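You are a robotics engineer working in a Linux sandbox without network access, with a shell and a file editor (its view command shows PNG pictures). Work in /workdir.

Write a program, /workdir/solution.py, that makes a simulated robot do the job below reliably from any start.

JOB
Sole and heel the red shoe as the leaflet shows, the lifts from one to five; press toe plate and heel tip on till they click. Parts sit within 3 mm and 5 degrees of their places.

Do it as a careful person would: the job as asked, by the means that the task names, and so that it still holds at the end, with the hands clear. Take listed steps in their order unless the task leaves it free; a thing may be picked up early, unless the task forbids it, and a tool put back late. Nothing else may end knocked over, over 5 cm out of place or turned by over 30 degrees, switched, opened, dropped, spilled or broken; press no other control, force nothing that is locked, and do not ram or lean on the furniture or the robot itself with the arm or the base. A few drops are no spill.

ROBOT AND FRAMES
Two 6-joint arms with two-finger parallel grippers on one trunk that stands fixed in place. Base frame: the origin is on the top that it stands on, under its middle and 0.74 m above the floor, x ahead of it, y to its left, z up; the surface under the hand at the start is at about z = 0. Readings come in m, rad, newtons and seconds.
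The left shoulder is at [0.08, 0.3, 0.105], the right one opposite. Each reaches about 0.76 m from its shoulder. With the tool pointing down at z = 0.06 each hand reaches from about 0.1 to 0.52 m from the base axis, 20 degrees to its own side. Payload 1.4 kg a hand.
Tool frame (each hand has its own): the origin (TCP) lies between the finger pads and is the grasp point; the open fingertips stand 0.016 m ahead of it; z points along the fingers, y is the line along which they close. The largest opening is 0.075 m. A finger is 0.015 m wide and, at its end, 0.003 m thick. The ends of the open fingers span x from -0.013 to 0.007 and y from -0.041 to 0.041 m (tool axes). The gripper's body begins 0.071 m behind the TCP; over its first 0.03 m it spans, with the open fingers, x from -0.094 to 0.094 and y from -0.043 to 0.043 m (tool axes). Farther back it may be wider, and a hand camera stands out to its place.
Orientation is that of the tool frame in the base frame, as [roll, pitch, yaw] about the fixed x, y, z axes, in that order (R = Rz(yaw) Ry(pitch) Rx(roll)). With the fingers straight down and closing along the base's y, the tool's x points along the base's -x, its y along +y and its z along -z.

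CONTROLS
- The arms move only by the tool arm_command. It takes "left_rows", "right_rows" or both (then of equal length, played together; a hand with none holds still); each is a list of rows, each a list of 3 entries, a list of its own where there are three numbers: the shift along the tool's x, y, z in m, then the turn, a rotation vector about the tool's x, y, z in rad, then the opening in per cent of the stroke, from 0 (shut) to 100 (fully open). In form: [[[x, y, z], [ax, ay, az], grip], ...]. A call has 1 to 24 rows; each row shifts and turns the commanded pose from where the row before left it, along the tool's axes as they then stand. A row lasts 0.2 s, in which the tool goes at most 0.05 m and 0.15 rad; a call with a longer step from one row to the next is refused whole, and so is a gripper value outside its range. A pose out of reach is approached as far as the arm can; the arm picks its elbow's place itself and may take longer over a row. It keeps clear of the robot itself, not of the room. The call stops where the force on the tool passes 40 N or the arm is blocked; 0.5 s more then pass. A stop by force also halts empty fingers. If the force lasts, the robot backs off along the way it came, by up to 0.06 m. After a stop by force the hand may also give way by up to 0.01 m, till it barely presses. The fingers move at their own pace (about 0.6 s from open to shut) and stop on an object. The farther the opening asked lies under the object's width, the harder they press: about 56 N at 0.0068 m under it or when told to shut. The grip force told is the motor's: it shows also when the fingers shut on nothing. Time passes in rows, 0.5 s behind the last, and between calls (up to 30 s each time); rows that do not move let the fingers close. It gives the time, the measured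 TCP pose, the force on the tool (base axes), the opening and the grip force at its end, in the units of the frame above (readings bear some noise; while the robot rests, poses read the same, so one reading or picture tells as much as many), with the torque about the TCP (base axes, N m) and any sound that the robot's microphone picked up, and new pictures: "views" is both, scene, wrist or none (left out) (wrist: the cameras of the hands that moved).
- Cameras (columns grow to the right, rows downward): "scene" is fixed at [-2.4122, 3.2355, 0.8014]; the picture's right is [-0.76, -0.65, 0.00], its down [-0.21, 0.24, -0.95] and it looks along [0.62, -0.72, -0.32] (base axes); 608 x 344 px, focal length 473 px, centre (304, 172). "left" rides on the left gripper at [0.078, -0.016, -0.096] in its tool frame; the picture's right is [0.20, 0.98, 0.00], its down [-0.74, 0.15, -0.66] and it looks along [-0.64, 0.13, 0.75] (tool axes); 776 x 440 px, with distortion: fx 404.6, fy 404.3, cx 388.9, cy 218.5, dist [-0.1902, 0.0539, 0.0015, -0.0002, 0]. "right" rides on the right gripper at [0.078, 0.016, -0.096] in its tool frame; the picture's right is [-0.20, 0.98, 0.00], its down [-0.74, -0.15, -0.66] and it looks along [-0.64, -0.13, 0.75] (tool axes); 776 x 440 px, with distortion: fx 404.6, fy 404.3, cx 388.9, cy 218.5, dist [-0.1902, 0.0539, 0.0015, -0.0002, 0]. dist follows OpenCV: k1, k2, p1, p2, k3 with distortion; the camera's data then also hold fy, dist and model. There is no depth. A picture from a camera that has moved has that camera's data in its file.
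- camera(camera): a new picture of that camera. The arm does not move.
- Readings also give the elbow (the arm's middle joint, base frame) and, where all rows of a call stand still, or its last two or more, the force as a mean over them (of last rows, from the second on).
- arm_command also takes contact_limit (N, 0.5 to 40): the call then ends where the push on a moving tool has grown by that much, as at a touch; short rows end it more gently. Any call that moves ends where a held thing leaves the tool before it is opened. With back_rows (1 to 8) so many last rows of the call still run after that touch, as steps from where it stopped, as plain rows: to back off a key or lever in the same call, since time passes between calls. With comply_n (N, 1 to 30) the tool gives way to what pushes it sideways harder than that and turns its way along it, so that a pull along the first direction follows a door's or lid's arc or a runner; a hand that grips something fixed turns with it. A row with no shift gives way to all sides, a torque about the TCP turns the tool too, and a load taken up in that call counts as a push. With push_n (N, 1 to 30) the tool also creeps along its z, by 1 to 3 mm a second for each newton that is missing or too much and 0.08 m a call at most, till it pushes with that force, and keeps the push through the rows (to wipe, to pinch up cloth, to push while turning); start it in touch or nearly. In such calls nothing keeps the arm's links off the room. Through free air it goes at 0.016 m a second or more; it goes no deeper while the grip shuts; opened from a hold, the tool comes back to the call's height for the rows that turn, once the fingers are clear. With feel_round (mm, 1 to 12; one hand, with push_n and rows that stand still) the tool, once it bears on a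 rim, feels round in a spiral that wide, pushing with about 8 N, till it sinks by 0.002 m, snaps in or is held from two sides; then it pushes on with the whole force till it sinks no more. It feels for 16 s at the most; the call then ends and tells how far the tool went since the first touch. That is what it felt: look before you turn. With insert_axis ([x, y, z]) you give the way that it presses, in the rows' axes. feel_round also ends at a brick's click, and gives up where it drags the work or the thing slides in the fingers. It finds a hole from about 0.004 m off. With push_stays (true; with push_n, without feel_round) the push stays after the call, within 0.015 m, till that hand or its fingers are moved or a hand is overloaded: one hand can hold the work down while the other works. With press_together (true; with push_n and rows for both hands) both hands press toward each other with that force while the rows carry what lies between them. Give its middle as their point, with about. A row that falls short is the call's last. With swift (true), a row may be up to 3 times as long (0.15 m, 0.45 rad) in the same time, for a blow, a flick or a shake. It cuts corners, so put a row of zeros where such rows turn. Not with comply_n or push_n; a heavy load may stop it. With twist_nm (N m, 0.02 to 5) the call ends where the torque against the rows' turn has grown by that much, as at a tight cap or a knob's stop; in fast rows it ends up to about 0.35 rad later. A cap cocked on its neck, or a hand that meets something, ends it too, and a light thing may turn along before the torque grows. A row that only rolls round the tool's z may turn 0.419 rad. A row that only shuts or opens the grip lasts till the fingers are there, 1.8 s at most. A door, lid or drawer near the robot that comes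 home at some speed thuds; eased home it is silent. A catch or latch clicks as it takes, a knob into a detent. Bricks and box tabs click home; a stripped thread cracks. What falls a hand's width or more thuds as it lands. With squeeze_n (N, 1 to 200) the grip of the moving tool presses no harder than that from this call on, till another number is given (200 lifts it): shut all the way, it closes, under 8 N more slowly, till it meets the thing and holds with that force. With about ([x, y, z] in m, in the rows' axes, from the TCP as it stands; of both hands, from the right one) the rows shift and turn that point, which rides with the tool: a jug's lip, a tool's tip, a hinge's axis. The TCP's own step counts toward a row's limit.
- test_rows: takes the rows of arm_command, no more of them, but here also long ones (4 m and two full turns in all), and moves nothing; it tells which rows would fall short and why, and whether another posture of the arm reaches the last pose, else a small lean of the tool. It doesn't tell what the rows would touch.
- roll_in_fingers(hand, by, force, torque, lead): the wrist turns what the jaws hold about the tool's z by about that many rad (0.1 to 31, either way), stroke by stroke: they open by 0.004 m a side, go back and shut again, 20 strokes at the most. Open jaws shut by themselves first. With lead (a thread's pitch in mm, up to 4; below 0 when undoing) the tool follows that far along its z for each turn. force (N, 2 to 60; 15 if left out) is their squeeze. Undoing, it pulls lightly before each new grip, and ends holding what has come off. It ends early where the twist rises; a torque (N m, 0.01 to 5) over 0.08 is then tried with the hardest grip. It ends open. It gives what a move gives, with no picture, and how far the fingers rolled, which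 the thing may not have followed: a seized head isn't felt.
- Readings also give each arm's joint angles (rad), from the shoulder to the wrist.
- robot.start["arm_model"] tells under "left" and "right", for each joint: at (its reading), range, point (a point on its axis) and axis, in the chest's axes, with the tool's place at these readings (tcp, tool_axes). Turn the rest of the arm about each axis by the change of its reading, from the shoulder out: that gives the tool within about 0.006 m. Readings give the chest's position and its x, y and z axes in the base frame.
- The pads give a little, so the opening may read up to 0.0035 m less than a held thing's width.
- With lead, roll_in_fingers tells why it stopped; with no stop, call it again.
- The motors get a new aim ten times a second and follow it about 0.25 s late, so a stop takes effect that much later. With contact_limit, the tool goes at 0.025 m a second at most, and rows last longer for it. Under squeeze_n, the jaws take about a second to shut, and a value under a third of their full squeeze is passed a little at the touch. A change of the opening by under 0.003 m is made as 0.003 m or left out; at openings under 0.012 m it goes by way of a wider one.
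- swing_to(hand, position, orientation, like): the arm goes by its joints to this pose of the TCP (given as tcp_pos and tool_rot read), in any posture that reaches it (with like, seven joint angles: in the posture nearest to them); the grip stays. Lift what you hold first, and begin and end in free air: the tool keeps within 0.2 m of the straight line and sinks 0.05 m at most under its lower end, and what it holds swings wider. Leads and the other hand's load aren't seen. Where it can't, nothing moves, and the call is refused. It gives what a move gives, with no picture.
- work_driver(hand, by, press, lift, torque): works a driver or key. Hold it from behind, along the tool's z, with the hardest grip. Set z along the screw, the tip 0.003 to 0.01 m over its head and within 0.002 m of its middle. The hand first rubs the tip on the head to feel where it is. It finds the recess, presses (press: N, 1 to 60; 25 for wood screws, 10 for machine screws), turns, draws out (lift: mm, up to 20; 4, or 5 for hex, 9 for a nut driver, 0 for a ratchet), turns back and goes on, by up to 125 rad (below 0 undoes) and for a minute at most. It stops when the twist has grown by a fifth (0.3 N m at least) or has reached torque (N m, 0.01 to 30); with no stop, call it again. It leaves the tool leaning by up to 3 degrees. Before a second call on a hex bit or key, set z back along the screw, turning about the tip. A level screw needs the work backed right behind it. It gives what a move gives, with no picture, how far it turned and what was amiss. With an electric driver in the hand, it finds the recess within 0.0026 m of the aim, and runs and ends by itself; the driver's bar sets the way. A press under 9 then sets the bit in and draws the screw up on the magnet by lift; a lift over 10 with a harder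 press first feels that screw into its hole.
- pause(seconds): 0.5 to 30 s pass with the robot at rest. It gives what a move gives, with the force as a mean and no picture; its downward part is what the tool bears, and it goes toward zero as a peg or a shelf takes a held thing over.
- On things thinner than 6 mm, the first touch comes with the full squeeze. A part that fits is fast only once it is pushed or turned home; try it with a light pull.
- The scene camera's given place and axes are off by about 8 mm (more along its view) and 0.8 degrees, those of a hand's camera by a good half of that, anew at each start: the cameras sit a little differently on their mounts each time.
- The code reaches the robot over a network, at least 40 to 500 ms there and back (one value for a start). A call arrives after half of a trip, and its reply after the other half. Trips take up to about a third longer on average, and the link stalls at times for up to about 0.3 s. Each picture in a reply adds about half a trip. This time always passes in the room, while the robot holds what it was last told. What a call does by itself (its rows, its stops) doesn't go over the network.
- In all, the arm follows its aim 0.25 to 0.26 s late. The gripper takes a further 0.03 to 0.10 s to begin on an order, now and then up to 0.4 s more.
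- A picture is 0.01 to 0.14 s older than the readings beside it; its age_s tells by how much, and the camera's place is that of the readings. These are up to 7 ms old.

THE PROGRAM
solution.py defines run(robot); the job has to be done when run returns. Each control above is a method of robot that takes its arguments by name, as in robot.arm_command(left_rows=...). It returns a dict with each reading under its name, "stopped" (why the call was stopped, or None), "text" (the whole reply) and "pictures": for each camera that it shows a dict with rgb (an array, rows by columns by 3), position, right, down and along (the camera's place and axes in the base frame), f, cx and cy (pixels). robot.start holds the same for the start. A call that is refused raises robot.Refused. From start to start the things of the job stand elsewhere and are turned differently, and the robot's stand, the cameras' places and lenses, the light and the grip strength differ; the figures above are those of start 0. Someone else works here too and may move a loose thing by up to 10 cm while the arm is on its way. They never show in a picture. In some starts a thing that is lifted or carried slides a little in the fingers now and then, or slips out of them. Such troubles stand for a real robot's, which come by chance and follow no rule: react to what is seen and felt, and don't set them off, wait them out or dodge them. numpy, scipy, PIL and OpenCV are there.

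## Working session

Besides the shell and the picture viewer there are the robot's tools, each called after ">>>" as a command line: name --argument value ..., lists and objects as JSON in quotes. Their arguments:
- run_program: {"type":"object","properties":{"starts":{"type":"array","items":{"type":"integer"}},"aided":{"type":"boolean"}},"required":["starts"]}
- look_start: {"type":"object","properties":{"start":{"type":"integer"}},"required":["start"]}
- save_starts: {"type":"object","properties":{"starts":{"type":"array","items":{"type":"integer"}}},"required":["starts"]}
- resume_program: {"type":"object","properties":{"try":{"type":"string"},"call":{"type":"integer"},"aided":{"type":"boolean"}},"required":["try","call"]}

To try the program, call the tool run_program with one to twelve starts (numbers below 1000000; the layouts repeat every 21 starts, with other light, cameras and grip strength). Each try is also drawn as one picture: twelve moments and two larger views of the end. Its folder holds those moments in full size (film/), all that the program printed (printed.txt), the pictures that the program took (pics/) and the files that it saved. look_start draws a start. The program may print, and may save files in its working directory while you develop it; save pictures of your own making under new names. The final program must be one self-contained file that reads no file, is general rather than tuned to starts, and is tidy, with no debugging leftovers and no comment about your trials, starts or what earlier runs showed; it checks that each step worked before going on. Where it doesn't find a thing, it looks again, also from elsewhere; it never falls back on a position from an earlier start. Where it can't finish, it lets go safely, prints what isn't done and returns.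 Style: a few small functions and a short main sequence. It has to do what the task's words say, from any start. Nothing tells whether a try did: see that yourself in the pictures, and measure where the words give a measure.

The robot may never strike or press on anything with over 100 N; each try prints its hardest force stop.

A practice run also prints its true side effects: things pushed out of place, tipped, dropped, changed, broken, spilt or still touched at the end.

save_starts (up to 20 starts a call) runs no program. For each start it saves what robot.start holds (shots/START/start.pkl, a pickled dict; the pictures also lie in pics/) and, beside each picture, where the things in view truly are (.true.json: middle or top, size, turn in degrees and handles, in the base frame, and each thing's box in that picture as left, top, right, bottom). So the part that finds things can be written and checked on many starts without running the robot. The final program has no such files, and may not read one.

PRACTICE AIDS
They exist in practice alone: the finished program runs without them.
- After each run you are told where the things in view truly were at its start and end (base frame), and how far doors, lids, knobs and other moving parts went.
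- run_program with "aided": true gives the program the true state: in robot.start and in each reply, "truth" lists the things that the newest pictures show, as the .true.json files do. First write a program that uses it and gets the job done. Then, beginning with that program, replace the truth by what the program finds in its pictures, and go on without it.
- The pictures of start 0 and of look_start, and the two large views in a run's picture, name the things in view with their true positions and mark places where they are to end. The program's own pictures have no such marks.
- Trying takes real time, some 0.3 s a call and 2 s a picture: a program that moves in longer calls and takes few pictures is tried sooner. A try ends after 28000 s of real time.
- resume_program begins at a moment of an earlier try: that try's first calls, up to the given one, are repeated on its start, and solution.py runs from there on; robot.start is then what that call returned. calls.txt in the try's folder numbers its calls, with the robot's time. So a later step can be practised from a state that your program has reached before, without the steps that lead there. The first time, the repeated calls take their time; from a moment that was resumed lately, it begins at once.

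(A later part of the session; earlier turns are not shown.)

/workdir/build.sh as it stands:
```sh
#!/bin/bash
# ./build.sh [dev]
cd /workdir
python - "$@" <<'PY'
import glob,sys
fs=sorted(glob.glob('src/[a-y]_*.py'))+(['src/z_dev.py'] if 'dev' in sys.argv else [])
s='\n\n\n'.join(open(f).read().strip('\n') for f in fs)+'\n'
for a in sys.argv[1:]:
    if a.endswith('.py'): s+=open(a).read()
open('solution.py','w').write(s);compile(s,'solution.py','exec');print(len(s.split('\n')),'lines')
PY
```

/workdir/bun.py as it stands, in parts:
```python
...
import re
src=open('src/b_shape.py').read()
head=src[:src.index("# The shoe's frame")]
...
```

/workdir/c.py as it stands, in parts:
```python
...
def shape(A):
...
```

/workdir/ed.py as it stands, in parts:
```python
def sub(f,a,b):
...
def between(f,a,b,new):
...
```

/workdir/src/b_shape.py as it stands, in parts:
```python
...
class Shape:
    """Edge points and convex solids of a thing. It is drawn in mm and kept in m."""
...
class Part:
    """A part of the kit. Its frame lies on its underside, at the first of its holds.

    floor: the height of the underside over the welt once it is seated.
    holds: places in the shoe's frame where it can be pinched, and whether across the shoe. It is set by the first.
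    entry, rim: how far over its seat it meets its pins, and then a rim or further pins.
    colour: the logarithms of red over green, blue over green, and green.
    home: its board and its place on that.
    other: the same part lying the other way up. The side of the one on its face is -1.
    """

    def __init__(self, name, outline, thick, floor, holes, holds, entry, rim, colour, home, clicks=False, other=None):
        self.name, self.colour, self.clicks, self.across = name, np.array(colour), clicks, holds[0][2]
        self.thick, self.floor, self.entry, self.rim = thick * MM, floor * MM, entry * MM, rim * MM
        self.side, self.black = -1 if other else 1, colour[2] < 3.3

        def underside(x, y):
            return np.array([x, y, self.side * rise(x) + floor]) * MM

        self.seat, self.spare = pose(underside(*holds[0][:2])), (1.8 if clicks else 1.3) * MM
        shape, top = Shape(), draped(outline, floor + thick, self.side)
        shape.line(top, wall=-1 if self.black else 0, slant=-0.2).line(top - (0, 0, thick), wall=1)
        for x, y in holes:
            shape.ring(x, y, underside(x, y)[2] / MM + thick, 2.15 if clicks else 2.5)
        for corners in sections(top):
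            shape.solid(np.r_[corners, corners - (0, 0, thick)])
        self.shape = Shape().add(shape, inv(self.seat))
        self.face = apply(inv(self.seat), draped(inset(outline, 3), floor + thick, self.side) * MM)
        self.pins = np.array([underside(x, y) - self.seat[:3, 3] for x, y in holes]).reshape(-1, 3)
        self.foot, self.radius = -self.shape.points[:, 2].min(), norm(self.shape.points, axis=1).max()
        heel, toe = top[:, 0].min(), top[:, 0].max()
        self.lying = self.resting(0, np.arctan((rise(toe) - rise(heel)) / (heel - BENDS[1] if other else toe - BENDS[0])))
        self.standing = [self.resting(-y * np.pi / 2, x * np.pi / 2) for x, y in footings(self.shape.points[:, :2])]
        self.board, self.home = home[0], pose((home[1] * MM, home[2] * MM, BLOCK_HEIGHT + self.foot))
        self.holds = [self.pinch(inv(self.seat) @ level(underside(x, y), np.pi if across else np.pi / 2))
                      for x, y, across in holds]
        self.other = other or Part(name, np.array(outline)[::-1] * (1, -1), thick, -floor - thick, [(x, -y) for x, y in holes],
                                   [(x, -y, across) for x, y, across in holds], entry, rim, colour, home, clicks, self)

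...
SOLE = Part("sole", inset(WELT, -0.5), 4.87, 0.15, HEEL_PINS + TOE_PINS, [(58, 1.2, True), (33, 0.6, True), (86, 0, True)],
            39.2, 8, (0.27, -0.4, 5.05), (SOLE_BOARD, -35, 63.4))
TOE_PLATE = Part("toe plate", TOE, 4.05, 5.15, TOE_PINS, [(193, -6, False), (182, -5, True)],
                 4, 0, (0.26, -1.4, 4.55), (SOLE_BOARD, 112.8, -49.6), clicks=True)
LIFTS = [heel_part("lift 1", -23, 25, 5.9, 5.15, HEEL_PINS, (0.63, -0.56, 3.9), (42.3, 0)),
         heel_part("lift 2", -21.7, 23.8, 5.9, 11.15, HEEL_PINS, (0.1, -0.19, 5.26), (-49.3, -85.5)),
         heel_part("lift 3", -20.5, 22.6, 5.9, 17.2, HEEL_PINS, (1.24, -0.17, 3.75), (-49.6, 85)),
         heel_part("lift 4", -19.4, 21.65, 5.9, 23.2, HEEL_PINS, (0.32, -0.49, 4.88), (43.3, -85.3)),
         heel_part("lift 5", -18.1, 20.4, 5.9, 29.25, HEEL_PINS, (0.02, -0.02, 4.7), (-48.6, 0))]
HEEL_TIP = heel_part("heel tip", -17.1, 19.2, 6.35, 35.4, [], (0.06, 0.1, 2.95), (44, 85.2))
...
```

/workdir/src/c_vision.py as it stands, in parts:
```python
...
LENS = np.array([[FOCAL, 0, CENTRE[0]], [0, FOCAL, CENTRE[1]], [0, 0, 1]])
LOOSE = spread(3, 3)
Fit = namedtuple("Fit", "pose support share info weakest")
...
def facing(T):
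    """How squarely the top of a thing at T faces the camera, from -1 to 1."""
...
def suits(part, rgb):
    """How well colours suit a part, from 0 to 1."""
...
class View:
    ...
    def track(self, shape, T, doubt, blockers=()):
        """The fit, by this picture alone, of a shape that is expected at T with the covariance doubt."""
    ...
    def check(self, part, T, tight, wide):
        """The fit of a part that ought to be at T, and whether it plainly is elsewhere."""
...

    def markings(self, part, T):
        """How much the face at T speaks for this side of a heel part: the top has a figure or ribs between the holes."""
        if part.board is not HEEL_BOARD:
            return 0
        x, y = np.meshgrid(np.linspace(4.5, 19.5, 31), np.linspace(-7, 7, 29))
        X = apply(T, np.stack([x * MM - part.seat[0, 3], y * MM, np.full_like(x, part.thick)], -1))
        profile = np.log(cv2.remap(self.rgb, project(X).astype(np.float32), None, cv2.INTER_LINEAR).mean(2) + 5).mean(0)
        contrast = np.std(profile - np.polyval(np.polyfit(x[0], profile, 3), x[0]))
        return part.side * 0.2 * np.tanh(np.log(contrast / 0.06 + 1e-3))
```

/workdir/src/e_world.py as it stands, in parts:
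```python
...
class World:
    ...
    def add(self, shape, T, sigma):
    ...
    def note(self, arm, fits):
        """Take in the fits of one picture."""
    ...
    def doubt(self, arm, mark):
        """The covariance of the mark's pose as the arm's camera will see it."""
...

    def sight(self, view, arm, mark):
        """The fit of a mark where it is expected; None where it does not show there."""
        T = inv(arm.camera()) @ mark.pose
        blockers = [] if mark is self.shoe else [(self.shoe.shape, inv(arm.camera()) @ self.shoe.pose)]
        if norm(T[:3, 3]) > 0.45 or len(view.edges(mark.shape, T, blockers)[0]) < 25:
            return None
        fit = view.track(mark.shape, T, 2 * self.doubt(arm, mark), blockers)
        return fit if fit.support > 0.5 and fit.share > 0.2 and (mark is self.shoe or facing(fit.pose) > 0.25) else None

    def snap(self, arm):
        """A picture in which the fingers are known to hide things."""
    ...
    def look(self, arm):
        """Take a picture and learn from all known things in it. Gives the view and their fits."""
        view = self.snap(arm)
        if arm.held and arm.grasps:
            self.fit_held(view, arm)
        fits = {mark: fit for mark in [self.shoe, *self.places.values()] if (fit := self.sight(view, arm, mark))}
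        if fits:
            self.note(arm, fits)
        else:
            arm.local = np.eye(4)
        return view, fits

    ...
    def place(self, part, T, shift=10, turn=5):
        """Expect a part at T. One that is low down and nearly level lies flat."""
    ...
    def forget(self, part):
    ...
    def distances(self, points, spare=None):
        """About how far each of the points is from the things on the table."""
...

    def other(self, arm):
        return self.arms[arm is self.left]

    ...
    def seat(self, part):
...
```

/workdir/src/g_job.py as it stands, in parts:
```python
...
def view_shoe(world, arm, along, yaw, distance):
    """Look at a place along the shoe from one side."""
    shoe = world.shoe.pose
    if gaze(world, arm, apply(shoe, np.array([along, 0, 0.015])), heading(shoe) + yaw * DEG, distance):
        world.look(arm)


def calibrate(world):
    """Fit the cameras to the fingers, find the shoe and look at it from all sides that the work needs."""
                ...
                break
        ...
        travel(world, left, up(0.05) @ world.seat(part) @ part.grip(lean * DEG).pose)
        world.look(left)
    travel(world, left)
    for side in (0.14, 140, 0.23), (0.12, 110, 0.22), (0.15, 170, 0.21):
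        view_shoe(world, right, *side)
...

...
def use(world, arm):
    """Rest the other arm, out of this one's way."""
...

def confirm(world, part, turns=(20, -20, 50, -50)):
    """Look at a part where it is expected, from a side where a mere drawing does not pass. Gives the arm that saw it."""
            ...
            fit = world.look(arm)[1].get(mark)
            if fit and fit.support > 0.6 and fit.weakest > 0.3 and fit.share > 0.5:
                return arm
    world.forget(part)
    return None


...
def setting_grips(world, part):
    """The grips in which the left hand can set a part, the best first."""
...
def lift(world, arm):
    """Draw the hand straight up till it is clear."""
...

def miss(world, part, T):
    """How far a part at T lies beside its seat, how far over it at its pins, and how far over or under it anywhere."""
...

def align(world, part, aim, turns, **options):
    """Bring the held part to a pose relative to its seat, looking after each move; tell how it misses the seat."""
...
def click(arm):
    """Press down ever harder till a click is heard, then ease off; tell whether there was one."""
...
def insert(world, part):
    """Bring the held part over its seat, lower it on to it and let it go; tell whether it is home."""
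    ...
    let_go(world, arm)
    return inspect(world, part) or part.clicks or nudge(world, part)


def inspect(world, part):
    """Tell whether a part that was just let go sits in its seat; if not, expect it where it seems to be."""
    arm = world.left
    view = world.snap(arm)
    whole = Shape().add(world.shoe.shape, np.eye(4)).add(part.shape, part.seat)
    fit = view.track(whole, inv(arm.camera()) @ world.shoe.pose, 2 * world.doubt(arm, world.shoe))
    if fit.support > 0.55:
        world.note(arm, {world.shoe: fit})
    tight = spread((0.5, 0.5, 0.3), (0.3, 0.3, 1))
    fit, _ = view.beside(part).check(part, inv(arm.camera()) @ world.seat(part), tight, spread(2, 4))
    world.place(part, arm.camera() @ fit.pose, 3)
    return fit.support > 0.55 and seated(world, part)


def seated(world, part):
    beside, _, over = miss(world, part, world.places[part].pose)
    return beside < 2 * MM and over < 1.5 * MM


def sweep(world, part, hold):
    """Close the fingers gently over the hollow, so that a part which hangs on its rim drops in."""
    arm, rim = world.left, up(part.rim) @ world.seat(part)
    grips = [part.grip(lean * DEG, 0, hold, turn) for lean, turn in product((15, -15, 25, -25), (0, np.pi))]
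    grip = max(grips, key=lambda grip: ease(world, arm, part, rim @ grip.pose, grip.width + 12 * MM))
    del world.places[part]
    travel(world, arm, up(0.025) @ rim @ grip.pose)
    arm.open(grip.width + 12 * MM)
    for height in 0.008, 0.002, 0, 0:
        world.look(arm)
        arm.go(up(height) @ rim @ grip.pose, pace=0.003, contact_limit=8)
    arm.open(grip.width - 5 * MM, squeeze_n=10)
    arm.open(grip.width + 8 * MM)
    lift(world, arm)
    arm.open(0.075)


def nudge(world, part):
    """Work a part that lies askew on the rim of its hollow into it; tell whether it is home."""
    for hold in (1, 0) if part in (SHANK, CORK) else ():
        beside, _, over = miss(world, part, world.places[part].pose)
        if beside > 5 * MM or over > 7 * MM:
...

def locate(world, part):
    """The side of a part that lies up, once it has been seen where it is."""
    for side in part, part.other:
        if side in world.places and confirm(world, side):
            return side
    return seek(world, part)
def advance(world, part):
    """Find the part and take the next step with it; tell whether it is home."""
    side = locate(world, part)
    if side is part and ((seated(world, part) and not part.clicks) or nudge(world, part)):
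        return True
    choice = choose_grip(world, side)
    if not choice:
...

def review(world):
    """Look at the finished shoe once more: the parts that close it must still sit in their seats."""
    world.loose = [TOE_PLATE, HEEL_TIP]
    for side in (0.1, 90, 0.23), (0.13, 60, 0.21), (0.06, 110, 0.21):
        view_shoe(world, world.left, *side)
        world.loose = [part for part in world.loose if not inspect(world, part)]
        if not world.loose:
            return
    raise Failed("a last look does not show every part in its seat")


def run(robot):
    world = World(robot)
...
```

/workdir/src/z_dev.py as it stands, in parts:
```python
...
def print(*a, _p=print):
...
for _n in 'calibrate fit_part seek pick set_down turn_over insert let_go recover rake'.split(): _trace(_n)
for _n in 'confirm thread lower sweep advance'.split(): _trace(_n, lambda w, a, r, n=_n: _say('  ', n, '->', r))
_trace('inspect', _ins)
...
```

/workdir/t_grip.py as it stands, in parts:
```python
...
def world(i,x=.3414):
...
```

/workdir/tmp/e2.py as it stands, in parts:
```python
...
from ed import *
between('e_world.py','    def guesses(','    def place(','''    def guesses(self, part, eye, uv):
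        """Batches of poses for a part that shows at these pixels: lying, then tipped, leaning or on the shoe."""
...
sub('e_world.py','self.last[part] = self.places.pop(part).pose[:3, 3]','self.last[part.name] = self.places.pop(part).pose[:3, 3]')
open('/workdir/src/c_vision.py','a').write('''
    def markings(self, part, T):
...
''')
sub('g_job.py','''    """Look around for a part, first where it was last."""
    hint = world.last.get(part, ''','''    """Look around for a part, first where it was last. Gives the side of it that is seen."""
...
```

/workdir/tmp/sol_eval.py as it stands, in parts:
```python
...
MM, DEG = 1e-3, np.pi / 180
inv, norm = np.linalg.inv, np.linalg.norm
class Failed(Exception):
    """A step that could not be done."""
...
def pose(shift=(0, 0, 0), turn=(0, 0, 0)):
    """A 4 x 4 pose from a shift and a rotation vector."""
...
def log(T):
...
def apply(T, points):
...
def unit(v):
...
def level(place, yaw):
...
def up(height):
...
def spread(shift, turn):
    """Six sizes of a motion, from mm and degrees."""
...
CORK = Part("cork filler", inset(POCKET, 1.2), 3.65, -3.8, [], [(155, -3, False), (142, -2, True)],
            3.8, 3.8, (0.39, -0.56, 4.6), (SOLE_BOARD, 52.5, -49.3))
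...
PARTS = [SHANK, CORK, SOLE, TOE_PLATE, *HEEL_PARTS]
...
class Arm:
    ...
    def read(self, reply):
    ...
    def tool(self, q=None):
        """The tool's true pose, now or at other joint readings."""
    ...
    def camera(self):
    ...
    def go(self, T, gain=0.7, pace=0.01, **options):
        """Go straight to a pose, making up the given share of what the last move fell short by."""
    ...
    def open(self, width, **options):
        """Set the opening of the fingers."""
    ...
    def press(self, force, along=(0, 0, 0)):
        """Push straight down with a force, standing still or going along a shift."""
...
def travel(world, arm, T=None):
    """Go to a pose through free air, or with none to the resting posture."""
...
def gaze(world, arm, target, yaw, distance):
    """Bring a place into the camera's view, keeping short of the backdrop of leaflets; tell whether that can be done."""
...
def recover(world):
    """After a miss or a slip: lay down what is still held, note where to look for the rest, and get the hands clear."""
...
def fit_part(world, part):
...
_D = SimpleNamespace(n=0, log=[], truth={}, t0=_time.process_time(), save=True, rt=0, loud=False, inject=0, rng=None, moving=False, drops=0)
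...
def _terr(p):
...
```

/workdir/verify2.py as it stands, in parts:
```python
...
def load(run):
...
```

```bash
cd /workdir; rm -rf old_src12; cp -r src old_src12; cat ed.py; cat > tmp/e1.py <<'E'
from ed import *
between('g_job.py','def miss(world, part, T):','def align(',
'''def offsets(world, part, T):
    """How far the first pin holes and the face's corners of a part at T are from their places, in the seat's axes."""
    points = np.r_[part.pins[:2], part.face]
    return apply(inv(world.seat(part)) @ T, points) - points


def miss(world, part, T):
    """How far a part at T lies beside its seat, how far over it at its pins, and how far over or under it anywhere."""
    off = offsets(world, part, T)
    return norm(off[:, :2], axis=1).max(), off[:2, 2].max(), np.abs(off[:, 2]).max()


''')
sub('g_job.py','''    return inspect(world, part) or part.clicks or nudge(world, part)
''','''    return part.clicks or settle(world, part)
''')
between('g_job.py','def inspect(world, part):','def locate(',
'''def inspect(world, part):
    """Look for a part at its seat and expect it where it seems to be; tell whether it shows there."""
    arm = world.left
    view = world.snap(arm)
    whole = Shape().add(world.shoe.shape, np.eye(4)).add(part.shape, part.seat)
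    fit = view.track(whole, inv(arm.camera()) @ world.shoe.pose, 2 * world.doubt(arm, world.shoe))
    if fit.support > 0.55:
        world.note(arm, {world.shoe: fit})
    tight = spread((0.5, 0.5, 0.3), (0.3, 0.3, 1))
    fit, _ = view.beside(part).check(part, inv(arm.camera()) @ world.seat(part), tight, spread(2, 4))
    world.place(part, arm.camera() @ fit.pose, 3)
    return fit.support > 0.55 and (part.name not in world.last or view.covers(part, fit.pose))


def examine(world, part):
    """Inspect a part from where the left hand is, then from other sides; tell each time whether it shows."""
    yield inspect(world, part)
    for side in (0.1, 90, 0.23), (0.13, 60, 0.21), (0.06, 110, 0.21):
        view_shoe(world, world.left, *side)
        yield inspect(world, part)


def seated(world, part):
    beside, _, over = miss(world, part, world.places[part].pose)
    return beside < 2 * MM and over < 1.5 * MM


def rub(world, part):
    """Press with shut fingertips on a part that lies over its seat: till it clicks, or drawing it off its hollow's rim."""
    arm, T = world.left, world.places.pop(part).pose
    way = world.seat(part)[:3, :2] @ unit(-max(offsets(world, part, T)[:, :2], key=norm))
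    touch = up(part.thick) @ T @ setting_grips(world, part)[0].pose
    arm.open(0, squeeze_n=10)
    travel(world, arm, up(0.025) @ touch)
    for height in 0.01, 0.005, 0.003:
        world.look(arm)
        arm.go(up(height) @ touch, contact_limit=12)
    arm.press(4)
    if part.clicks:
        click(arm)
    else:
        arm.press(5, 0.008 * way)
    lift(world, arm)
    arm.open(0.075)


def settle(world, part):
    """Work a part that was let go or lost at its seat home; tell whether it is."""
    for rubs_left in range(6, -1, -1):
        if not any(examine(world, part)):
            break
        if seated(world, part) and (not part.clicks or "snap" in world.left.heard):
            return True
        beside, _, over = miss(world, part, world.places[part].pose)
        if not rubs_left or beside > 5 * MM or over > 7 * MM or part in (SOLE, *LIFTS):
            break
        rub(world, part)
    return False


''')
sub('g_job.py','''        if side in world.places and confirm(world, side):
            return side''','''        if side in world.places and confirm(world, side, least=0.6 - side.faint):
            return side''')
sub('g_job.py','def confirm(world, part, turns=(20, -20, 50, -50)):','def confirm(world, part, turns=(20, -20, 50, -50), least=0.6):')
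sub('g_job.py','if fit and fit.support > 0.6 and fit.weakest > 0.3','if fit and fit.support > least and fit.weakest > least / 2')
sub('g_job.py','''    side = locate(world, part)
    if side is part and ((seated(world, part) and not part.clicks) or nudge(world, part)):
        return True
''','''    if part not in world.places and part.name in world.last:
        if norm((world.last[part.name] - world.seat(part)[:3, 3]) / (0.015, 0.015, 0.08)) < 1 and settle(world, part):
            return True
    side = locate(world, part)
''')
between('g_job.py','def review(world):','def run(',
'''def review(world):
    """Look at the finished shoe once more: the parts that close it must still sit in their seats."""
    for part in TOE_PLATE, HEEL_TIP:
        if not any(shows and seated(world, part) for shows in examine(world, part)):
            world.loose.append(part)
    if world.loose:
        raise Failed("a last look does not show every part in its seat")


''')
sub('g_job.py','''    shoe = world.shoe.pose
    if gaze(''','''    shoe = world.shoe.pose
    use(world, arm)
    if gaze(''')
sub('g_job.py','''        world.look(left)
    travel(world, left)
''','''        world.look(left)
''')
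sub('e_world.py','''        return fit if fit.support > 0.5 and fit.share > 0.2 and (mark is self.shoe or facing(fit.pose) > 0.25) else None''',
'''        return fit if fit.support > least and fit.share > 0.2 and (mark is self.shoe or facing(fit.pose) > 0.25) else None''')
sub('e_world.py','def sight(self, view, arm, mark):','def sight(self, view, arm, mark, least):')
sub('e_world.py','''        fits = {mark: fit for mark in [self.shoe, *self.places.values()] if (fit := self.sight(view, arm, mark))}
''','''        things = [(self.shoe, 0.5)] + [(mark, 0.5 - part.faint) for part, mark in self.places.items()]
        fits = {mark: fit for mark, least in things if (fit := self.sight(view, arm, mark, least))}
''')
sub('b_shape.py','''        self.side, self.black = -1 if other else 1, colour[2] < 3.3
''','''        self.side, self.black, self.faint = -1 if other else 1, colour[2] < 3.3, 0.15 * (name == "cork filler")
''')
sub('b_shape.py','''    home: its board and its place on that.
''','''    home: its board and its place on that.
    faint: how much less of its outline needs to show where it is expected. Cork hardly stands out from wood.
''')
sub('c_vision.py','''    def markings(self, part, T):''','''    def covers(self, part, T):
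        """Whether the face at T has the part's colour, and in a hollow is tinted more like it than like the lining."""
        colour = self.colour(part, T)
        red, _, blue = np.log(colour + 10)
        if part.floor < 0:
            return abs(blue - red - part.colour[1] + part.colour[0]) < abs(blue - red - LINING_TINT)
        return suits(part, colour) > 0.6

    def markings(self, part, T):''')
sub('c_vision.py','LOOSE = spread(3, 3)','LOOSE, LINING_TINT = spread(3, 3), -0.42')
sub('z_dev.py',"'confirm thread lower sweep advance'","'confirm thread lower rub settle advance'")
E
python tmp/e1.py 2>&1 | tail -3 || true; PYTHONPATH=$PYTHONPATH:. python -c "print(1)"; diff -rq src old_src12
```

```text
def sub(f,a,b):
    f='/workdir/src/'+f;s=open(f).read(); assert s.count(a)==1,(f,a,s.count(a)); open(f,'w').write(s.replace(a,b))
def between(f,a,b,new):
    f='/workdir/src/'+f;s=open(f).read();i=s.index(a);j=len(s) if b is None else s.index(b,i);open(f,'w').write(s[:i]+new+s[j:])
1
Files src/b_shape.py and old_src12/b_shape.py differ
Files src/c_vision.py and old_src12/c_vision.py differ
Files src/e_world.py and old_src12/e_world.py differ
Files src/g_job.py and old_src12/g_job.py differ
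Files src/z_dev.py and old_src12/z_dev.py differ
```

```bash
cd /workdir; cat > tmp/e2.py <<'E'
from ed import *
sub('g_job.py','''    return fit.support > 0.55 and (part.name not in world.last or view.covers(part, fit.pose))
''','''    if fit.support < 0.55 or fit.share < 0.3 or offsets(world, part, world.places[part].pose)[:, 2].mean() < -2 * MM:
        return False
    return part.name not in world.last or view.covers(part, fit.pose)
''')
sub('g_job.py','''    arm, T = world.left, world.places.pop(part).pose
''','''    arm, T = world.left, world.places[part].pose
''')
sub('g_job.py','''    arm.open(0, squeeze_n=10)
    travel(world, arm, up(0.025) @ touch)''','''    world.forget(part)
    arm.open(0, squeeze_n=10)
    travel(world, arm, up(0.025) @ touch)''')
sub('g_job.py','fit.weakest > least / 2 and fit.share > 0.5:','fit.weakest > least / 2 and fit.share > 0.5 and world.stands_out(part):')
sub('e_world.py','''    def other(self, arm):''','''    def stands_out(self, part):
        """Whether a part's face lies clear of the shoe, so that it is not merely some edges of the shoe itself."""
        face = apply(inv(self.shoe.pose) @ self.places[part].pose, part.face)
        return np.median(self.shoe.shape.distances(face)) > 2.5 * MM

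    def other(self, arm):''')
E
python tmp/e2.py
cat > ex22.py <<'E'

def _go(world):
    """resume at an insert state; release the part beside its hollow by offsets, then settle"""
    _D.loud=False;_D.save=True;_D.world=world;r=world.left.robot
    for a in world.arms: a.read(r.start);a.aim=a.reading;a.limits[0]=-1.45,1.45
    k,way=divmod(_K,100); part=PARTS[k]; arm=world.left
    global lower
    def lower(world,part):
        if part is CORK: off=pose(2.6*MM*np.array([np.cos(way*np.pi/4),np.sin(way*np.pi/4),0]))
        else: off=pose(part.pins[0])@level((0,0,0),(1.6 if way%2 else -1.6)*DEG*(1+way//2*.5))@pose(-part.pins[0])
        align(world,part,up(part.rim+3*MM)@off,1,gain=.3,pace=.004,contact_limit=12)
        align(world,part,up(part.rim+2*MM)@off,4,contact_limit=12)
    print('RESULT',part.name,way,insert(world,part),_terr(part) if part in _D.truth else '')
E
for s in 139 141 144 145; do ls runs/065_start$s | grep insert | sort -t_ -k2 -n | head -2 | tr '\n' ' '; echo; done; grep -n -E 'insert (shank|cork)' runs/065_start1{39,41,44,45}/log.txt | cut -c1-80; sed -n 123p runs/065_start141/calls.txt; sed -n 658p runs/065_start148/calls.txt; ls runs/065_start148 | grep state_6
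```

```text
state_51_insert.pkl state_99_insert.pkl 
state_49_insert.pkl state_123_insert.pkl 
state_53_insert.pkl state_110_insert.pkl 
state_53_insert.pkl state_121_insert.pkl 
runs/065_start139/log.txt:34:[51 72s] insert shank
runs/065_start139/log.txt:72:[99 118s] insert cork filler
runs/065_start141/log.txt:33:[49 73s] insert shank
runs/065_start141/log.txt:85:[123 139s] insert cork filler
runs/065_start144/log.txt:36:[53 92s] insert shank
runs/065_start144/log.txt:82:[110 166s] insert cork filler
runs/065_start145/log.txt:36:[53 78s] insert shank
runs/065_start145/log.txt:93:[121 161s] insert cork filler
123 139.3 s camera
658 830.8 s arm_command
state_628_pick.pkl
state_641_insert.pkl
```

```bash
cd /workdir; python - <<'E'
s=open('ex22.py').read()
s=s.replace("    k,way=divmod","""    if _K>=1000:
        part=PARTS[_K-1000]; recover(world)
        try: fit_part(world,part);print('DONE',_terr(part) if part in _D.truth else '')
        except Failed as e: print('FAILED',e)
        return
    k,way=divmod""")
open('ex22.py','w').write(s)
E
./resm.sh ex22.py 065_start148:658:641_insert:1009 065_start157:85:85_fit_part:1001 065_start141:123:123_insert:104 065_start141:122:123_insert:100 065_start139:99:99_insert:102 065_start139:98:99_insert:106 065_start144:110:110_insert:101 065_start144:109:110_insert:105 065_start145:121:121_insert:103 065_start145:120:121_insert:107 065_start139:51:51_insert:0 065_start141:49:49_insert:1 065_start144:53:53_insert:2 065_start145:53:53_insert:3
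```

```text
1960 lines
```

>>> resume_program --try "065_start141" --call 123 --aided true

```text
start 141: the program ran to its end; ended at 264 s after 92 calls; force stops 0; side effects: none; picture: runs/066_start141/film.png
truly, at the start (base frame, m): leather sole middle [0.351, 0.362, 0.04], turned -83.0 degrees; heel lift middle [0.347, -0.151, 0.023], turned -101.0 degrees; heel lift middle [0.447, -0.077, 0.023], turned -101.0 degrees; rubber heel tip middle [0.43, -0.169, 0.023], turned -101.0 degrees; parts board middle [0.293, 0.355, 0.027], turned -83.0 degrees; leaflet middle [0.564, 0.243, 0.133], turned -83.0 degrees; parts board middle [0.354, -0.11, 0.01], turned -101.0 degrees
truly, at the end (base frame, m): shank middle [0.342, 0.138, 0.134], turned -90.0 degrees; cork filler middle [0.339, 0.054, 0.153], turned -91.0 degrees; leather sole middle [0.351, 0.362, 0.04], turned -83.0 degrees; heel lift middle [0.347, -0.151, 0.023], turned -101.0 degrees; heel lift middle [0.447, -0.077, 0.023], turned -101.0 degrees; heel lift middle [0.363, -0.063, 0.023], turned -101.0 degrees; rubber heel tip middle [0.43, -0.169, 0.023], turned -101.0 degrees; parts board middle [0.354, -0.11, 0.01], turned -101.0 degrees; leaflet middle [0.564, 0.243, 0.133], turned -83.0 degrees; parts board middle [0.293, 0.355, 0.027], turned -83.0 degrees
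RESULT cork filler 4 False [-1.9 -0.6  2.4] yaw -1 tilt 5
cpu 8
```

>>> resume_program --try "065_start157" --call 85 --aided true

```text
start 157: the program ran to its end; ended at 252 s after 120 calls; force stops 0; side effects: none; picture: runs/067_start157/film.png
truly, at the start (base frame, m): cork filler middle [0.223, 0.303, 0.022], turned -89.0 degrees; leather sole middle [0.33, 0.358, 0.04], turned -89.0 degrees; heel lift middle [0.165, -0.1, 0.023], turned -98.0 degrees; heel lift middle [0.333, -0.123, 0.023], turned -98.0 degrees; heel lift middle [0.152, -0.193, 0.023], turned -98.0 degrees; heel lift middle [0.249, -0.113, 0.023], turned -98.0 degrees; parts board middle [0.271, 0.358, 0.027], turned -89.0 degrees; leaflet middle [0.563, 0.151, 0.133], turned -89.0 degrees; parts board middle [0.242, -0.161, 0.01], turned -98.0 degrees
truly, at the end (base frame, m): shank middle [0.291, 0.138, 0.134], turned -90.0 degrees; cork filler middle [0.29, 0.052, 0.151], turned -90.0 degrees; leather sole middle [0.33, 0.358, 0.04], turned -89.0 degrees; heel lift middle [0.165, -0.1, 0.023], turned -98.0 degrees; heel lift middle [0.333, -0.123, 0.023], turned -98.0 degrees; heel lift middle [0.152, -0.193, 0.023], turned -98.0 degrees; heel lift middle [0.249, -0.113, 0.023], turned -98.0 degrees; rubber heel tip middle [0.321, -0.216, 0.023], turned -98.0 degrees; parts board middle [0.242, -0.161, 0.01], turned -98.0 degrees; leaflet middle [0.563, 0.151, 0.133], turned -89.0 degrees; parts board middle [0.271, 0.358, 0.027], turned -89.0 degrees
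DONE [0.1 0.4 0.4] yaw 0 tilt 0
cpu 18
```

>>> resume_program --try "065_start148" --call 658 --aided true

```text
start 148: the program ran to its end; ended at 1260 s after 143 calls; force stops 0; side effects: none; picture: runs/068_start148/film.png
truly, at the start (base frame, m): leather sole middle [0.401, 0.406, 0.04], turned -76.0 degrees; heel lift middle [0.386, -0.195, 0.023], turned -113.0 degrees; heel lift middle [0.499, -0.145, 0.023], turned -113.0 degrees; heel lift middle [0.421, -0.112, 0.023], turned -113.0 degrees; rubber heel tip middle [0.463, -0.231, 0.023], turned -113.0 degrees; parts board middle [0.344, 0.392, 0.027], turned -76.0 degrees; parts board middle [0.402, -0.157, 0.01], turned -113.0 degrees; leaflet middle [0.61, 0.215, 0.133], turned -93.0 degrees
truly, at the end (base frame, m): leather sole middle [0.339, 0.115, 0.139], turned -90.0 degrees; parts board middle [0.344, 0.392, 0.027], turned -76.0 degrees; parts board middle [0.402, -0.157, 0.01], turned -113.0 degrees; leaflet middle [0.61, 0.215, 0.133], turned -93.0 degrees
FAILED the heel tip is not to be seen
cpu 212
```

```bash
cd /workdir; cut -c1-190 runs/066_start141/log.txt | head -60; echo; cut -c1-190 runs/068_start148/log.txt | head -30; echo; cut -c1-170 runs/067_start157/log.txt | head -40
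```

```text
[0 0s] insert cork filler
[2 144s]   look l shoe:0.58/0.5/1.4 lift3:0.84/0.8/1.3 heelt:0.73/0.6/1.0 sole:0.91/0.8/0.2 loc [ 0.1 -0.4 -0. ] F [-2.9  3.6 -3.3]  seat [ 1.4 -2.3 24.1 -0.1 -0.5 -0.3] T[ 2.1 -3.6 23.4] ya
[4 145s]   look l shoe:0.60/0.5/1.4 lift3:0.81/0.7/1.3 lift5:0.88/0.8/0.4 heelt:0.93/0.9/1.0 loc [ 0.  -0.3  0.2] F [ 4.1 -4.6  3.2]  seat [-1.  -1.1  9.   0.   0.4 -0. ] T[-0.9 -1.6  8.4] y
[6 147s]   look l shoe:0.62/0.6/1.4 lift3:0.83/0.7/1.3 lift5:0.89/0.9/0.3 heelt:0.94/0.9/1.0 loc [-0.  -0.3  0.1] F [ 4.1 -4.   3.8]  seat [-3.3  0.5  6.1  0.1  0.2  0.3] T[-2.9 -0.6  6.4] y
[8 148s]   look l shoe:0.63/0.6/1.4 lift3:0.82/0.7/1.3 lift5:0.88/0.8/0.3 heelt:0.94/0.9/1.0 loc [-0.1 -0.2  0. ] F [-0.3  0.3 -0.7]  seat [-3.2  0.4  6.   0.2  0.3  0.3] T[-2.9 -0.6  6.4] y
[10 149s]   look l shoe:0.64/0.6/1.4 lift3:0.86/0.8/1.3 lift5:0.89/0.8/0.4 heelt:0.94/0.9/1.0 loc [ 0.  -0.4  0.3] F [ 3.8 -3.9  2.5]  seat [-2.5  0.1  5.5  0.1 -0.2 -0.1] T[-2.9 -0.6  5.4] 
[10 149s] let_go left
[13 153s] settle cork filler
[13 153s] inspect cork filler
[14 153s]     check 0.71/1.3 True [-2.5  0.5  2.5  0.7  4.4 -0.9]
[14 153s]   inspected cork filler True [-2.5  0.5  2.5  0.7  4.4 -0.9] [-1.9 -0.6  2.4] yaw -1 tilt 5
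[14 153s] rub cork filler
[17 160s]   look l shoe:0.55/0.5/1.5 lift3:0.86/0.8/1.3 heelt:0.94/0.9/0.6 loc [-0.3  0.2  0.2] F [ 4.8 -3.2  2.6] 
[19 162s]   look l shoe:0.58/0.5/1.7 lift3:0.83/0.7/1.3 lift5:0.89/0.9/0.3 heelt:0.94/0.9/1.0 sole:0.93/0.9/0.3 loc [-0.1  0.  -0. ] F [-3.3  4.  -3.1] 
[21 164s]   look l shoe:0.61/0.5/1.7 lift3:0.82/0.7/1.3 lift5:0.88/0.8/0.4 heelt:0.94/0.9/1.0 sole:0.91/0.9/0.3 loc [-0.  -0.   0.1] F [ 3.6 -4.5  2.9] 
[26 172s]    rub -> None
[26 172s] inspect cork filler
[27 172s]     check 0.65/1.3 True [-2.   0.1  2.   0.8  4.4 -1.2]
[27 172s]   inspected cork filler True [-2.   0.1  2.   0.8  4.4 -1.2] [-1.9 -0.6  2.4] yaw -1 tilt 5
[27 172s] rub cork filler
[30 179s]   look l shoe:0.55/0.5/1.5 lift3:0.86/0.8/1.3 heelt:0.95/0.9/0.6 loc [ 0.1 -0.3 -0.1] F [-5.3  5.1 -3.8] 
[32 181s]   look l shoe:0.59/0.5/1.7 lift3:0.82/0.7/1.3 lift5:0.90/0.9/0.3 heelt:0.94/0.9/1.0 sole:0.94/0.9/0.3 loc [ 0.3 -0.3  0.1] F [ 3.4 -3.3  2.8] 
[34 182s]   look l shoe:0.60/0.5/1.7 lift3:0.83/0.7/1.3 lift5:0.90/0.9/0.4 heelt:0.94/0.9/1.0 sole:0.94/0.9/0.2 loc [ 0.2 -0.4 -0.3] F [ 3.  -3.6  3.1] 
[39 190s]    rub -> None
[39 190s] inspect cork filler
[40 190s]     check 0.68/1.3 True [-2.  -0.1  2.   0.8  4.3 -1.2]
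[40 190s]   inspected cork filler True [-2.  -0.1  2.   0.8  4.3 -1.2] [-1.9 -0.6  2.4] yaw -1 tilt 5
[40 190s] rub cork filler
[43 197s]   look l shoe:0.54/0.5/1.5 lift3:0.86/0.8/1.3 heelt:0.96/0.9/0.6 loc [ 0.1 -0.2 -0.1] F [-2.4  2.  -2.7] 
[45 199s]   look l shoe:0.61/0.5/1.7 lift3:0.85/0.8/1.3 lift5:0.90/0.9/0.3 heelt:0.95/0.9/1.0 sole:0.94/0.9/0.3 loc [ 0.1 -0.3 -0.1] F [ 4.2 -4.4  3.3] 
[47 201s]   look l shoe:0.60/0.5/1.7 lift3:0.84/0.7/1.3 lift5:0.90/0.8/0.4 heelt:0.95/0.9/1.0 sole:0.93/0.9/0.2 loc [ 0.1 -0.2  0. ] F [ 3.4 -5.1  2.8] 
[52 209s]    rub -> None
[52 209s] inspect cork filler
[53 209s]     check 0.73/1.3 True [-1.7 -0.3  2.   0.7  4.5 -1. ]
[53 209s]   inspected cork filler True [-1.7 -0.3  2.   0.7  4.5 -1. ] [-1.9 -0.6  2.4] yaw -1 tilt 5
[53 209s] rub cork filler
[56 216s]   look l shoe:0.54/0.5/1.4 lift3:0.86/0.8/1.3 heelt:0.95/0.9/0.6 loc [-0.1 -0.2 -0.4] F [-4.3  3.3 -4.4] 
[58 218s]   look l shoe:0.59/0.5/1.7 lift3:0.83/0.8/1.3 lift5:0.87/0.8/0.3 heelt:0.94/0.9/1.0 sole:0.93/0.9/0.3 loc [-0.   0.1  0.3] F [ 3.9 -3.2  3.1] 
[60 219s]   look l shoe:0.60/0.5/1.7 lift3:0.81/0.7/1.3 lift5:0.86/0.8/0.4 heelt:0.94/0.9/1.0 sole:0.91/0.8/0.3 loc [-0.1  0.1  0.2] F [ 4.9 -4.5  3.3] 
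[65 227s]    rub -> None
[65 227s] inspect cork filler
[66 227s]     check 0.72/1.3 True [-1.9  0.4  1.9  0.9  4.6 -0.9]
[66 227s]   inspected cork filler True [-1.9  0.4  1.9  0.9  4.6 -0.9] [-1.9 -0.6  2.4] yaw -1 tilt 5
[66 227s] rub cork filler
[69 234s]   look l shoe:0.56/0.5/1.5 lift3:0.86/0.8/1.3 heelt:0.95/0.9/0.6 loc [ 0.2 -0.3 -0.2] F [ 4.5 -4.9  3.1] 
[71 236s]   look l shoe:0.58/0.5/1.7 lift3:0.84/0.8/1.3 lift5:0.91/0.9/0.3 heelt:0.94/0.9/1.0 sole:0.94/0.9/0.3 loc [ 0.  -0.1 -0.2] F [ 4.1 -4.4  3. ] 
[73 238s]   look l shoe:0.59/0.5/1.7 lift3:0.82/0.7/1.3 lift5:0.89/0.8/0.4 heelt:0.95/0.9/1.0 sole:0.92/0.9/0.3 loc [-0.  -0.2 -0.1] F [ 4.3 -5.1  3.1] 
[78 246s]    rub -> None
[78 246s] inspect cork filler
[79 246s]     check 0.72/1.3 True [-1.7  0.1  2.   0.8  4.3 -1.2]
[79 246s]   inspected cork filler True [-1.7  0.1  2.   0.8  4.3 -1.2] [-1.9 -0.6  2.4] yaw -1 tilt 5
[79 246s] rub cork filler
[82 252s]   look l shoe:0.55/0.5/1.5 lift3:0.86/0.8/1.3 heelt:0.97/0.9/0.6 loc [-0.1 -0.   0.2] F [ 4.  -3.7  2.7] 
[84 254s]   look l shoe:0.58/0.5/1.7 lift3:0.81/0.7/1.3 lift5:0.90/0.9/0.3 heelt:0.96/0.9/1.0 sole:0.93/0.9/0.3 loc [-0.  -0.1  0.1] F [ 4.3 -4.1  2.2] 
[86 256s]   look l shoe:0.61/0.5/1.7 lift3:0.81/0.7/1.3 lift5:0.89/0.9/0.4 heelt:0.94/0.9/1.0 sole:0.92/0.9/0.2 loc [ 0.2 -0.4  0.1] F [ 1.2 -2.7  1.9] 
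[91 264s]    rub -> None
[91 264s] inspect cork filler
[92 264s]     check 0.72/1.3 True [-1.6  0.1  1.5  0.8  4.6 -1.1]
[92 264s]   inspected cork filler True [-1.6  0.1  1.5  0.8  4.6 -1.1] [-1.9 -0.6  2.4] yaw -1 tilt 5
[92 264s]    settle -> False

[0 0s] recover
[4 836s] fit_part heel tip
[4 836s] advance heel tip
[4 836s] seek heel tip
[6 839s]   look l shoe:0.63/0.4/1.0 loc [ 0.  -0.1  0.2] F [ 1.3 -2.5  1.7] 
[8 849s]   look l shoe:0.80/0.7/0.8 loc [0.1 0.5 0.1] F [ 2.  -1.7  0.8] 
[10 855s]   look l shoe:0.71/0.5/1.5 loc [-0.2  0.1 -0.2] F [-0.1 -0.1 -2.8] 
[10 855s] confirm heel tip
[12 862s]   look l shoe:0.53/0.3/1.1 loc [0.  0.4 0.1] F [-3.1  2.1 -3.2] 
[14 864s]   look l shoe:0.60/0.5/1.2 loc [0.  0.3 0.3] F [ 0.7  0.1 -0.1] 
[16 868s]   look l shoe:0.60/0.6/0.9 heelt:0.56/0.3/0.5 loc [-0.   0.3 -0.1] F [1.9 0.2 0.2] 
[18 873s]   look l shoe:0.58/0.5/1.2 loc [-0.1  0.1 -0.1] F [-2.4 -0.8 -2.3] 
[18 873s]    confirm -> None
[20 877s]   look l shoe:0.86/0.8/0.6 loc [ 0.  -0.3  0.2] F [ 2.1 -1.2  1.8] 
[22 885s]   look l shoe:0.70/0.6/0.3 loc [ 0.1 -0.   0.1] F [ 0.9 -0.6  1.9] 
[24 892s]   look l shoe:0.68/0.5/1.5 loc [-0.4 -0.1  0.1] F [ 1.6 -2.1  3.8] 
[26 900s]   look l shoe:0.88/0.8/0.2 loc [ 0.1 -0.1  0.1] F [ 0.2 -1.   1.3] 
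[28 907s]   look l  loc [0. 0. 0.] F [-1.7  1.5 -1.1] 
[31 917s]   look r  loc [0. 0. 0.] F [-3.4 -3.9 -2.5] 
[34 928s]   look l  loc [0. 0. 0.] F [-7.   0.3 -3.1] 
[36 933s]   look l  loc [0. 0. 0.] F [4.9 1.6 2.2] 
[38 939s]   look l  loc [0. 0. 0.] F [2.5 0.5 1.7] 
[41 948s]   look r  loc [0. 0. 0.] F [-0.4  0.3  1.7] 
[44 958s]   look l  loc [0. 0. 0.] F [-1.5 -0.5  1.6] 
[47 967s]   look r  loc [0. 0. 0.] F [0.7 0.2 1.8] 
[49 973s]   look r  loc [0. 0. 0.] F [-3.3 -2.9 -1. ] 
[52 982s]   look l  loc [0. 0. 0.] F [1.6 0.7 1.5] 
[54 984s]   look l  loc [0. 0. 0.] F [-1.8 -2.4 -1.5] 
[57 993s]   look r  loc [0. 0. 0.] F [-1.2 -0.9  0.8] 
[59 1000s]   look r  loc [0. 0. 0.] F [1.7 1.3 1.6] 

[0 0s] recover
[2 109s] fit_part cork filler
[2 109s] advance cork filler
[2 109s] confirm cork filler
[4 114s]   look l shoe:0.60/0.6/0.3 corkf:0.52/0.5/1.3 sole:0.74/0.7/0.9 toepl:0.89/0.8/1.1 loc [ 0.   0.3 -0. ] F [ 0.6 -0.1  0.1] 
[4 114s]    confirm -> <<run_path>.Arm object at 0x7f91bb712a50>
[4 114s] choose_grip cork filler
[5 114s]   grip left tilt 5 [ 0.1 -0.   0.   0.   0.  90. ] (np.float64(0.062161747177262236), False) at [220.9 306.7  20.9   0.1  -0.1 -88.9]
[5 114s] pick left cork filler  
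[8 118s]   look l corkf:0.43/0.3/1.2 sole:0.80/0.7/0.6 toepl:0.76/0.6/0.9 loc [-0.4  0.2 -0.2] F [0.8 0.9 1.1] 
[10 120s]   look l corkf:0.62/0.5/1.3 sole:0.79/0.6/0.3 toepl:0.88/0.8/1.0 loc [-0.1  0.1 -0.1] F [-0.9 -0.7  1.5] 
[13 122s]   look l corkf:0.59/0.5/1.3 sole:0.79/0.7/0.3 toepl:0.88/0.8/1.2 loc [-0.4 -0.3  0. ] F [ 0.3 -0.9  0.9] 
[15 123s]   look l corkf:0.58/0.5/1.3 toepl:0.88/0.8/1.2 loc [-0.3  0.2  0.2] F [ 1.5  1.9 -0.5] 
[18 126s]   held 0.75/1.0 moved [ 0.2  0.3  0.1  0.1 -0.  -0.3] w 0.0484
[18 126s]   look l sole:0.83/0.8/0.4 toepl:0.82/0.7/1.3 loc [-0.2  0.2  0.2] F [-0.5 -0.1 -1.9] 
[18 126s] set_down left
[18 126s] choose_berth left
[20 126s]   berth [160. 100.  -0.  -0.   0. 160.]
[23 135s]   look l lift3:0.87/0.8/1.1 loc [ 0.  0. -0.] F [0.9 1.1 1.7] 
[25 139s]    !! stopped in row 5 (left hand): the force on the tool changed by as much as w []
[25 139s] let_go left
[29 142s]   look l lift3:0.90/0.8/0.7 corkf:0.93/0.9/1.2 loc [-0.1 -0.  -0. ] F [-0.2  0.8 -0.5] 
[29 142s]    advance -> False
[29 142s] advance cork filler
[29 142s] confirm cork filler
[31 148s]   look l shoe:0.76/0.7/0.3 lift3:0.79/0.6/1.0 lift4:0.84/0.7/0.5 lift5:0.84/0.7/0.5 sole:0.77/0.6/0.2 toepl:0.83/0.8/1.2 corkf:0.93/0.9/1.2 loc [0.2 0.1 0.1] F 
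[31 148s]    confirm -> <<run_path>.Arm object at 0x7f91bb712a50>
[31 148s] choose_grip cork filler
[32 148s]   grip left tilt 15 [ 0.1 -0.   0.   0.   0.  90. ] (np.float64(0.062161747177262236), True) at [160.8  97.4   1.8   0.3   0.4 160.3]
[32 148s] pick left cork filler  
[35 157s]   look l lift2:0.91/0.8/1.3 lift3:0.83/0.7/1.3 lift4:0.78/0.7/1.3 corkf:0.91/0.9/1.3 loc [-0.1  0.1 -0.1] F [1.  0.7 1.8] 
[37 159s]   look l lift2:0.85/0.6/1.1 corkf:0.93/0.9/1.3 loc [-0.   0.  -0.1] F [-0.3  0.   1.8] 
[40 162s]   look l lift2:0.81/0.5/0.9 corkf:0.91/0.9/1.3 loc [ 0.  -0.2  0. ] F [0.5 0.8 1.8] 
[42 163s]   look l corkf:0.90/0.9/1.3 loc [ 0.1 -0.3  0.2] F [0.8 0.5 4.6] 
[45 166s]   look l lift2:0.85/0.7/0.5 loc [ 0.1 -0.1  0.1] F [ 0.5  0.6 -1.6] 
[45 166s] insert cork filler
[48 174s]   held 0.75/1.1 moved [ 0.1  0.1  0.2  0.3  0.  -0.1] w 0.0484
[48 174s]   look l shoe:0.62/0.5/1.4 lift3:0.89/0.9/0.7 loc [ 0.4 -0.2  0.1] F [-3.6  3.4 -4.2]  seat [ 4.1 -3.1 23.6  0.3 -0.  -0. ] T[ 4.1 -2.6 23.4] yaw 0 tilt 0
[50 175s]   look l shoe:0.63/0.6/1.4 lift3:0.89/0.8/0.8 sole:0.60/0.4/0.4 loc [ 0.3 -0.3 -0. ] F [ 1.8 -3.5  1.2]  seat [-0.5  1.2  8.3 -0.2  0.4  0.4] T[-0.9  1.4  8.4] 
[50 175s] lower cork filler
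```

```bash
cd /workdir; python - <<'E'
import pickle
L=pickle.load(open('runs/066_start141/log.pkl','rb'))
for i in range(16,28):
    n,kw,r=L[i]
    c=[x for x in r.get('truth',[]) or [] if x['name']=='cork filler']
    print(i,n,kw.get('push_n'),r.get('left_tcp_pos'),r.get('left_grip_width'),r.get('left_ft_force'),[(x['centre'],x.get('tilt'),x['yaw']) for x in c], str(r.get('stopped'))[:20])
print(L[23][2]['text'][-600:])
L=pickle.load(open('runs/065_start148/log.pkl','rb'))
for i in range(654,663):
    n,kw,r=L[i]; print(i,n,r.get('left_tcp_pos'),r.get('left_grip_width'),r.get('left_ft_force'),r.get('stopped'))
E
grep -n -A12 '^def advance' src/g_job.py
```

```text
16 arm_command None [0.3566, 0.0376, 0.2004] 0.0 [4.8, -3.2, 2.6] [([0.339, 0.054, 0.153], 5, -91.0)] None
17 camera None None None None [([0.339, 0.054, 0.153], 5, -91.0)] None
18 arm_command None [0.3407, 0.0527, 0.1833] 0.0 [-3.3, 4.0, -3.1] [([0.339, 0.054, 0.153], 5, -91.0)] None
19 camera None None None None [([0.339, 0.054, 0.153], 5, -91.0)] None
20 arm_command None [0.3408, 0.0538, 0.176] 0.0 [3.6, -4.5, 2.9] [([0.339, 0.054, 0.153], 5, -91.0)] None
21 camera None None None None [([0.339, 0.054, 0.153], 5, -91.0)] None
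22 arm_command None [0.3404, 0.0531, 0.1758] 0.0 [-1.2, 1.0, -1.0] [([0.339, 0.054, 0.153], 5, -91.0)] None
23 arm_command 4 [0.3404, 0.0531, 0.1724] 0.0 [2.3, -2.7, 8.6] [([0.339, 0.054, 0.153], 5, -91.0)] None
24 arm_command 5 [0.3392, 0.0514, 0.1716] 0.0 [-2.5, 4.3, 7.1] [([0.339, 0.054, 0.153], 5, -91.0)] None
25 arm_command None [0.3478, 0.0401, 0.1875] 0.0 [-3.8, 4.4, -3.8] [([0.339, 0.054, 0.153], 5, -91.0)] None
26 arm_command None [0.3473, 0.0398, 0.1865] 0.0747 [-0.4, 0.7, -0.5] [([0.339, 0.054, 0.153], 5, -91.0)] None
27 camera None None None None [([0.339, 0.054, 0.153], 5, -91.0)] None
 [0.757, 0.405, 0.0, 1.127, 1.454, 1.834, 0.789]
left_elbow: [0.15, 0.2151, 0.348]
right_tcp_pos: [0.263, -0.2999, 0.2152]
right_tool_rot: [-3.138, 0.323, -3.135]
right_ft_force: [0.1, 0.1, -0.6]
right_mean force: [0.01, 0.09, 0.0]
right_wrist_torque: [-0.01, 0.0, -0.01]
right_grip_width: 0.075
right_finger_force: 0.0
right_joint angles: [0.003, -0.318, 0.0, 1.716, 1.421, 1.573, -0.003]
right_elbow: [-0.0029, -0.3, 0.356]
left joints allow a turn about the tool's z of: [2.967, -1.222]
chest position: [-0.0003, -0.0, 0.1051]
chest axes: [[1.0, 0.0, 0.0001], [0.0, 1.0, 0.0], [-0.0001, 0.0, 1.0]]
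654 arm_command [0.3446, 0.1917, 0.1852] 0.0531 [-1.7, -0.2, -2.4] None
655 camera None None None None
656 arm_command [0.3433, 0.1916, 0.185] 0.0531 [0.4, 0.1, 0.3] None
657 camera None None None None
658 arm_command [0.3462, 0.1792, 0.1817] 0.0 [-0.7, 0.1, -2.0] stopped in row 4 (left hand): the held thing left the tool; the commanded pose is now the measured one
659 arm_command [0.3465, 0.1791, 0.1825] 0.0081 [1.6, -0.4, 0.5] None
660 arm_command [0.3476, 0.1799, 0.2026] 0.0081 [-3.2, 1.2, -3.2] None
661 arm_command [0.3469, 0.1802, 0.2021] 0.0751 [1.7, -1.7, 1.6] None
662 arm_command [0.3469, 0.1802, 0.2021] 0.0751 [1.7, -1.0, 2.5] None
554:def advance(world, part):
555-    """Find the part and take the next step with it; tell whether it is home."""
556-    if part not in world.places and part.name in world.last:
557-        if norm((world.last[part.name] - world.seat(part)[:3, 3]) / (0.015, 0.015, 0.08)) < 1 and settle(world, part):
558-            return True
559-    side = locate(world, part)
560-    choice = choose_grip(world, side)
561-    if not choice:
562-        rake(world, side)
563-        check_board(world, part)
564-        return False
565-    arm, grip, opening, direct = choice
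566-    pick(world, arm, side, grip, opening)
```

```bash
cd /workdir; cat > tmp/e3.py <<'E'
from ed import *
sub('g_job.py','''    if part.clicks:
        click(arm)
    else:
        arm.press(5, 0.008 * way)
    lift(world, arm)
    arm.open(0.075)
''','''    start = arm.tool()
    if part.clicks:
        click(arm)
    for _ in range(0 if part.clicks else 6):
        if (arm.tool() - start)[:3, 3] @ way < 5 * MM:
            arm.press(3, 0.006 * way)
    lift(world, arm)
    arm.open(0.075)
''')
sub('g_job.py','/ (0.015, 0.015, 0.08))','/ (0.03, 0.03, 0.08))')
E
python tmp/e3.py; cat > r22.sh <<'E'
./resm.sh ex22.py 065_start148:658:641_insert:1009 065_start157:85:85_fit_part:1001 065_start141:123:123_insert:104 065_start141:122:123_insert:100 065_start139:99:99_insert:102 065_start139:98:99_insert:106 065_start144:110:110_insert:101 065_start144:109:110_insert:105 065_start145:121:121_insert:103 065_start145:120:121_insert:107 065_start139:51:51_insert:0 065_start141:49:49_insert:1 065_start144:53:53_insert:2 065_start145:53:53_insert:3
E
bash r22.sh
```

```text
1962 lines
```

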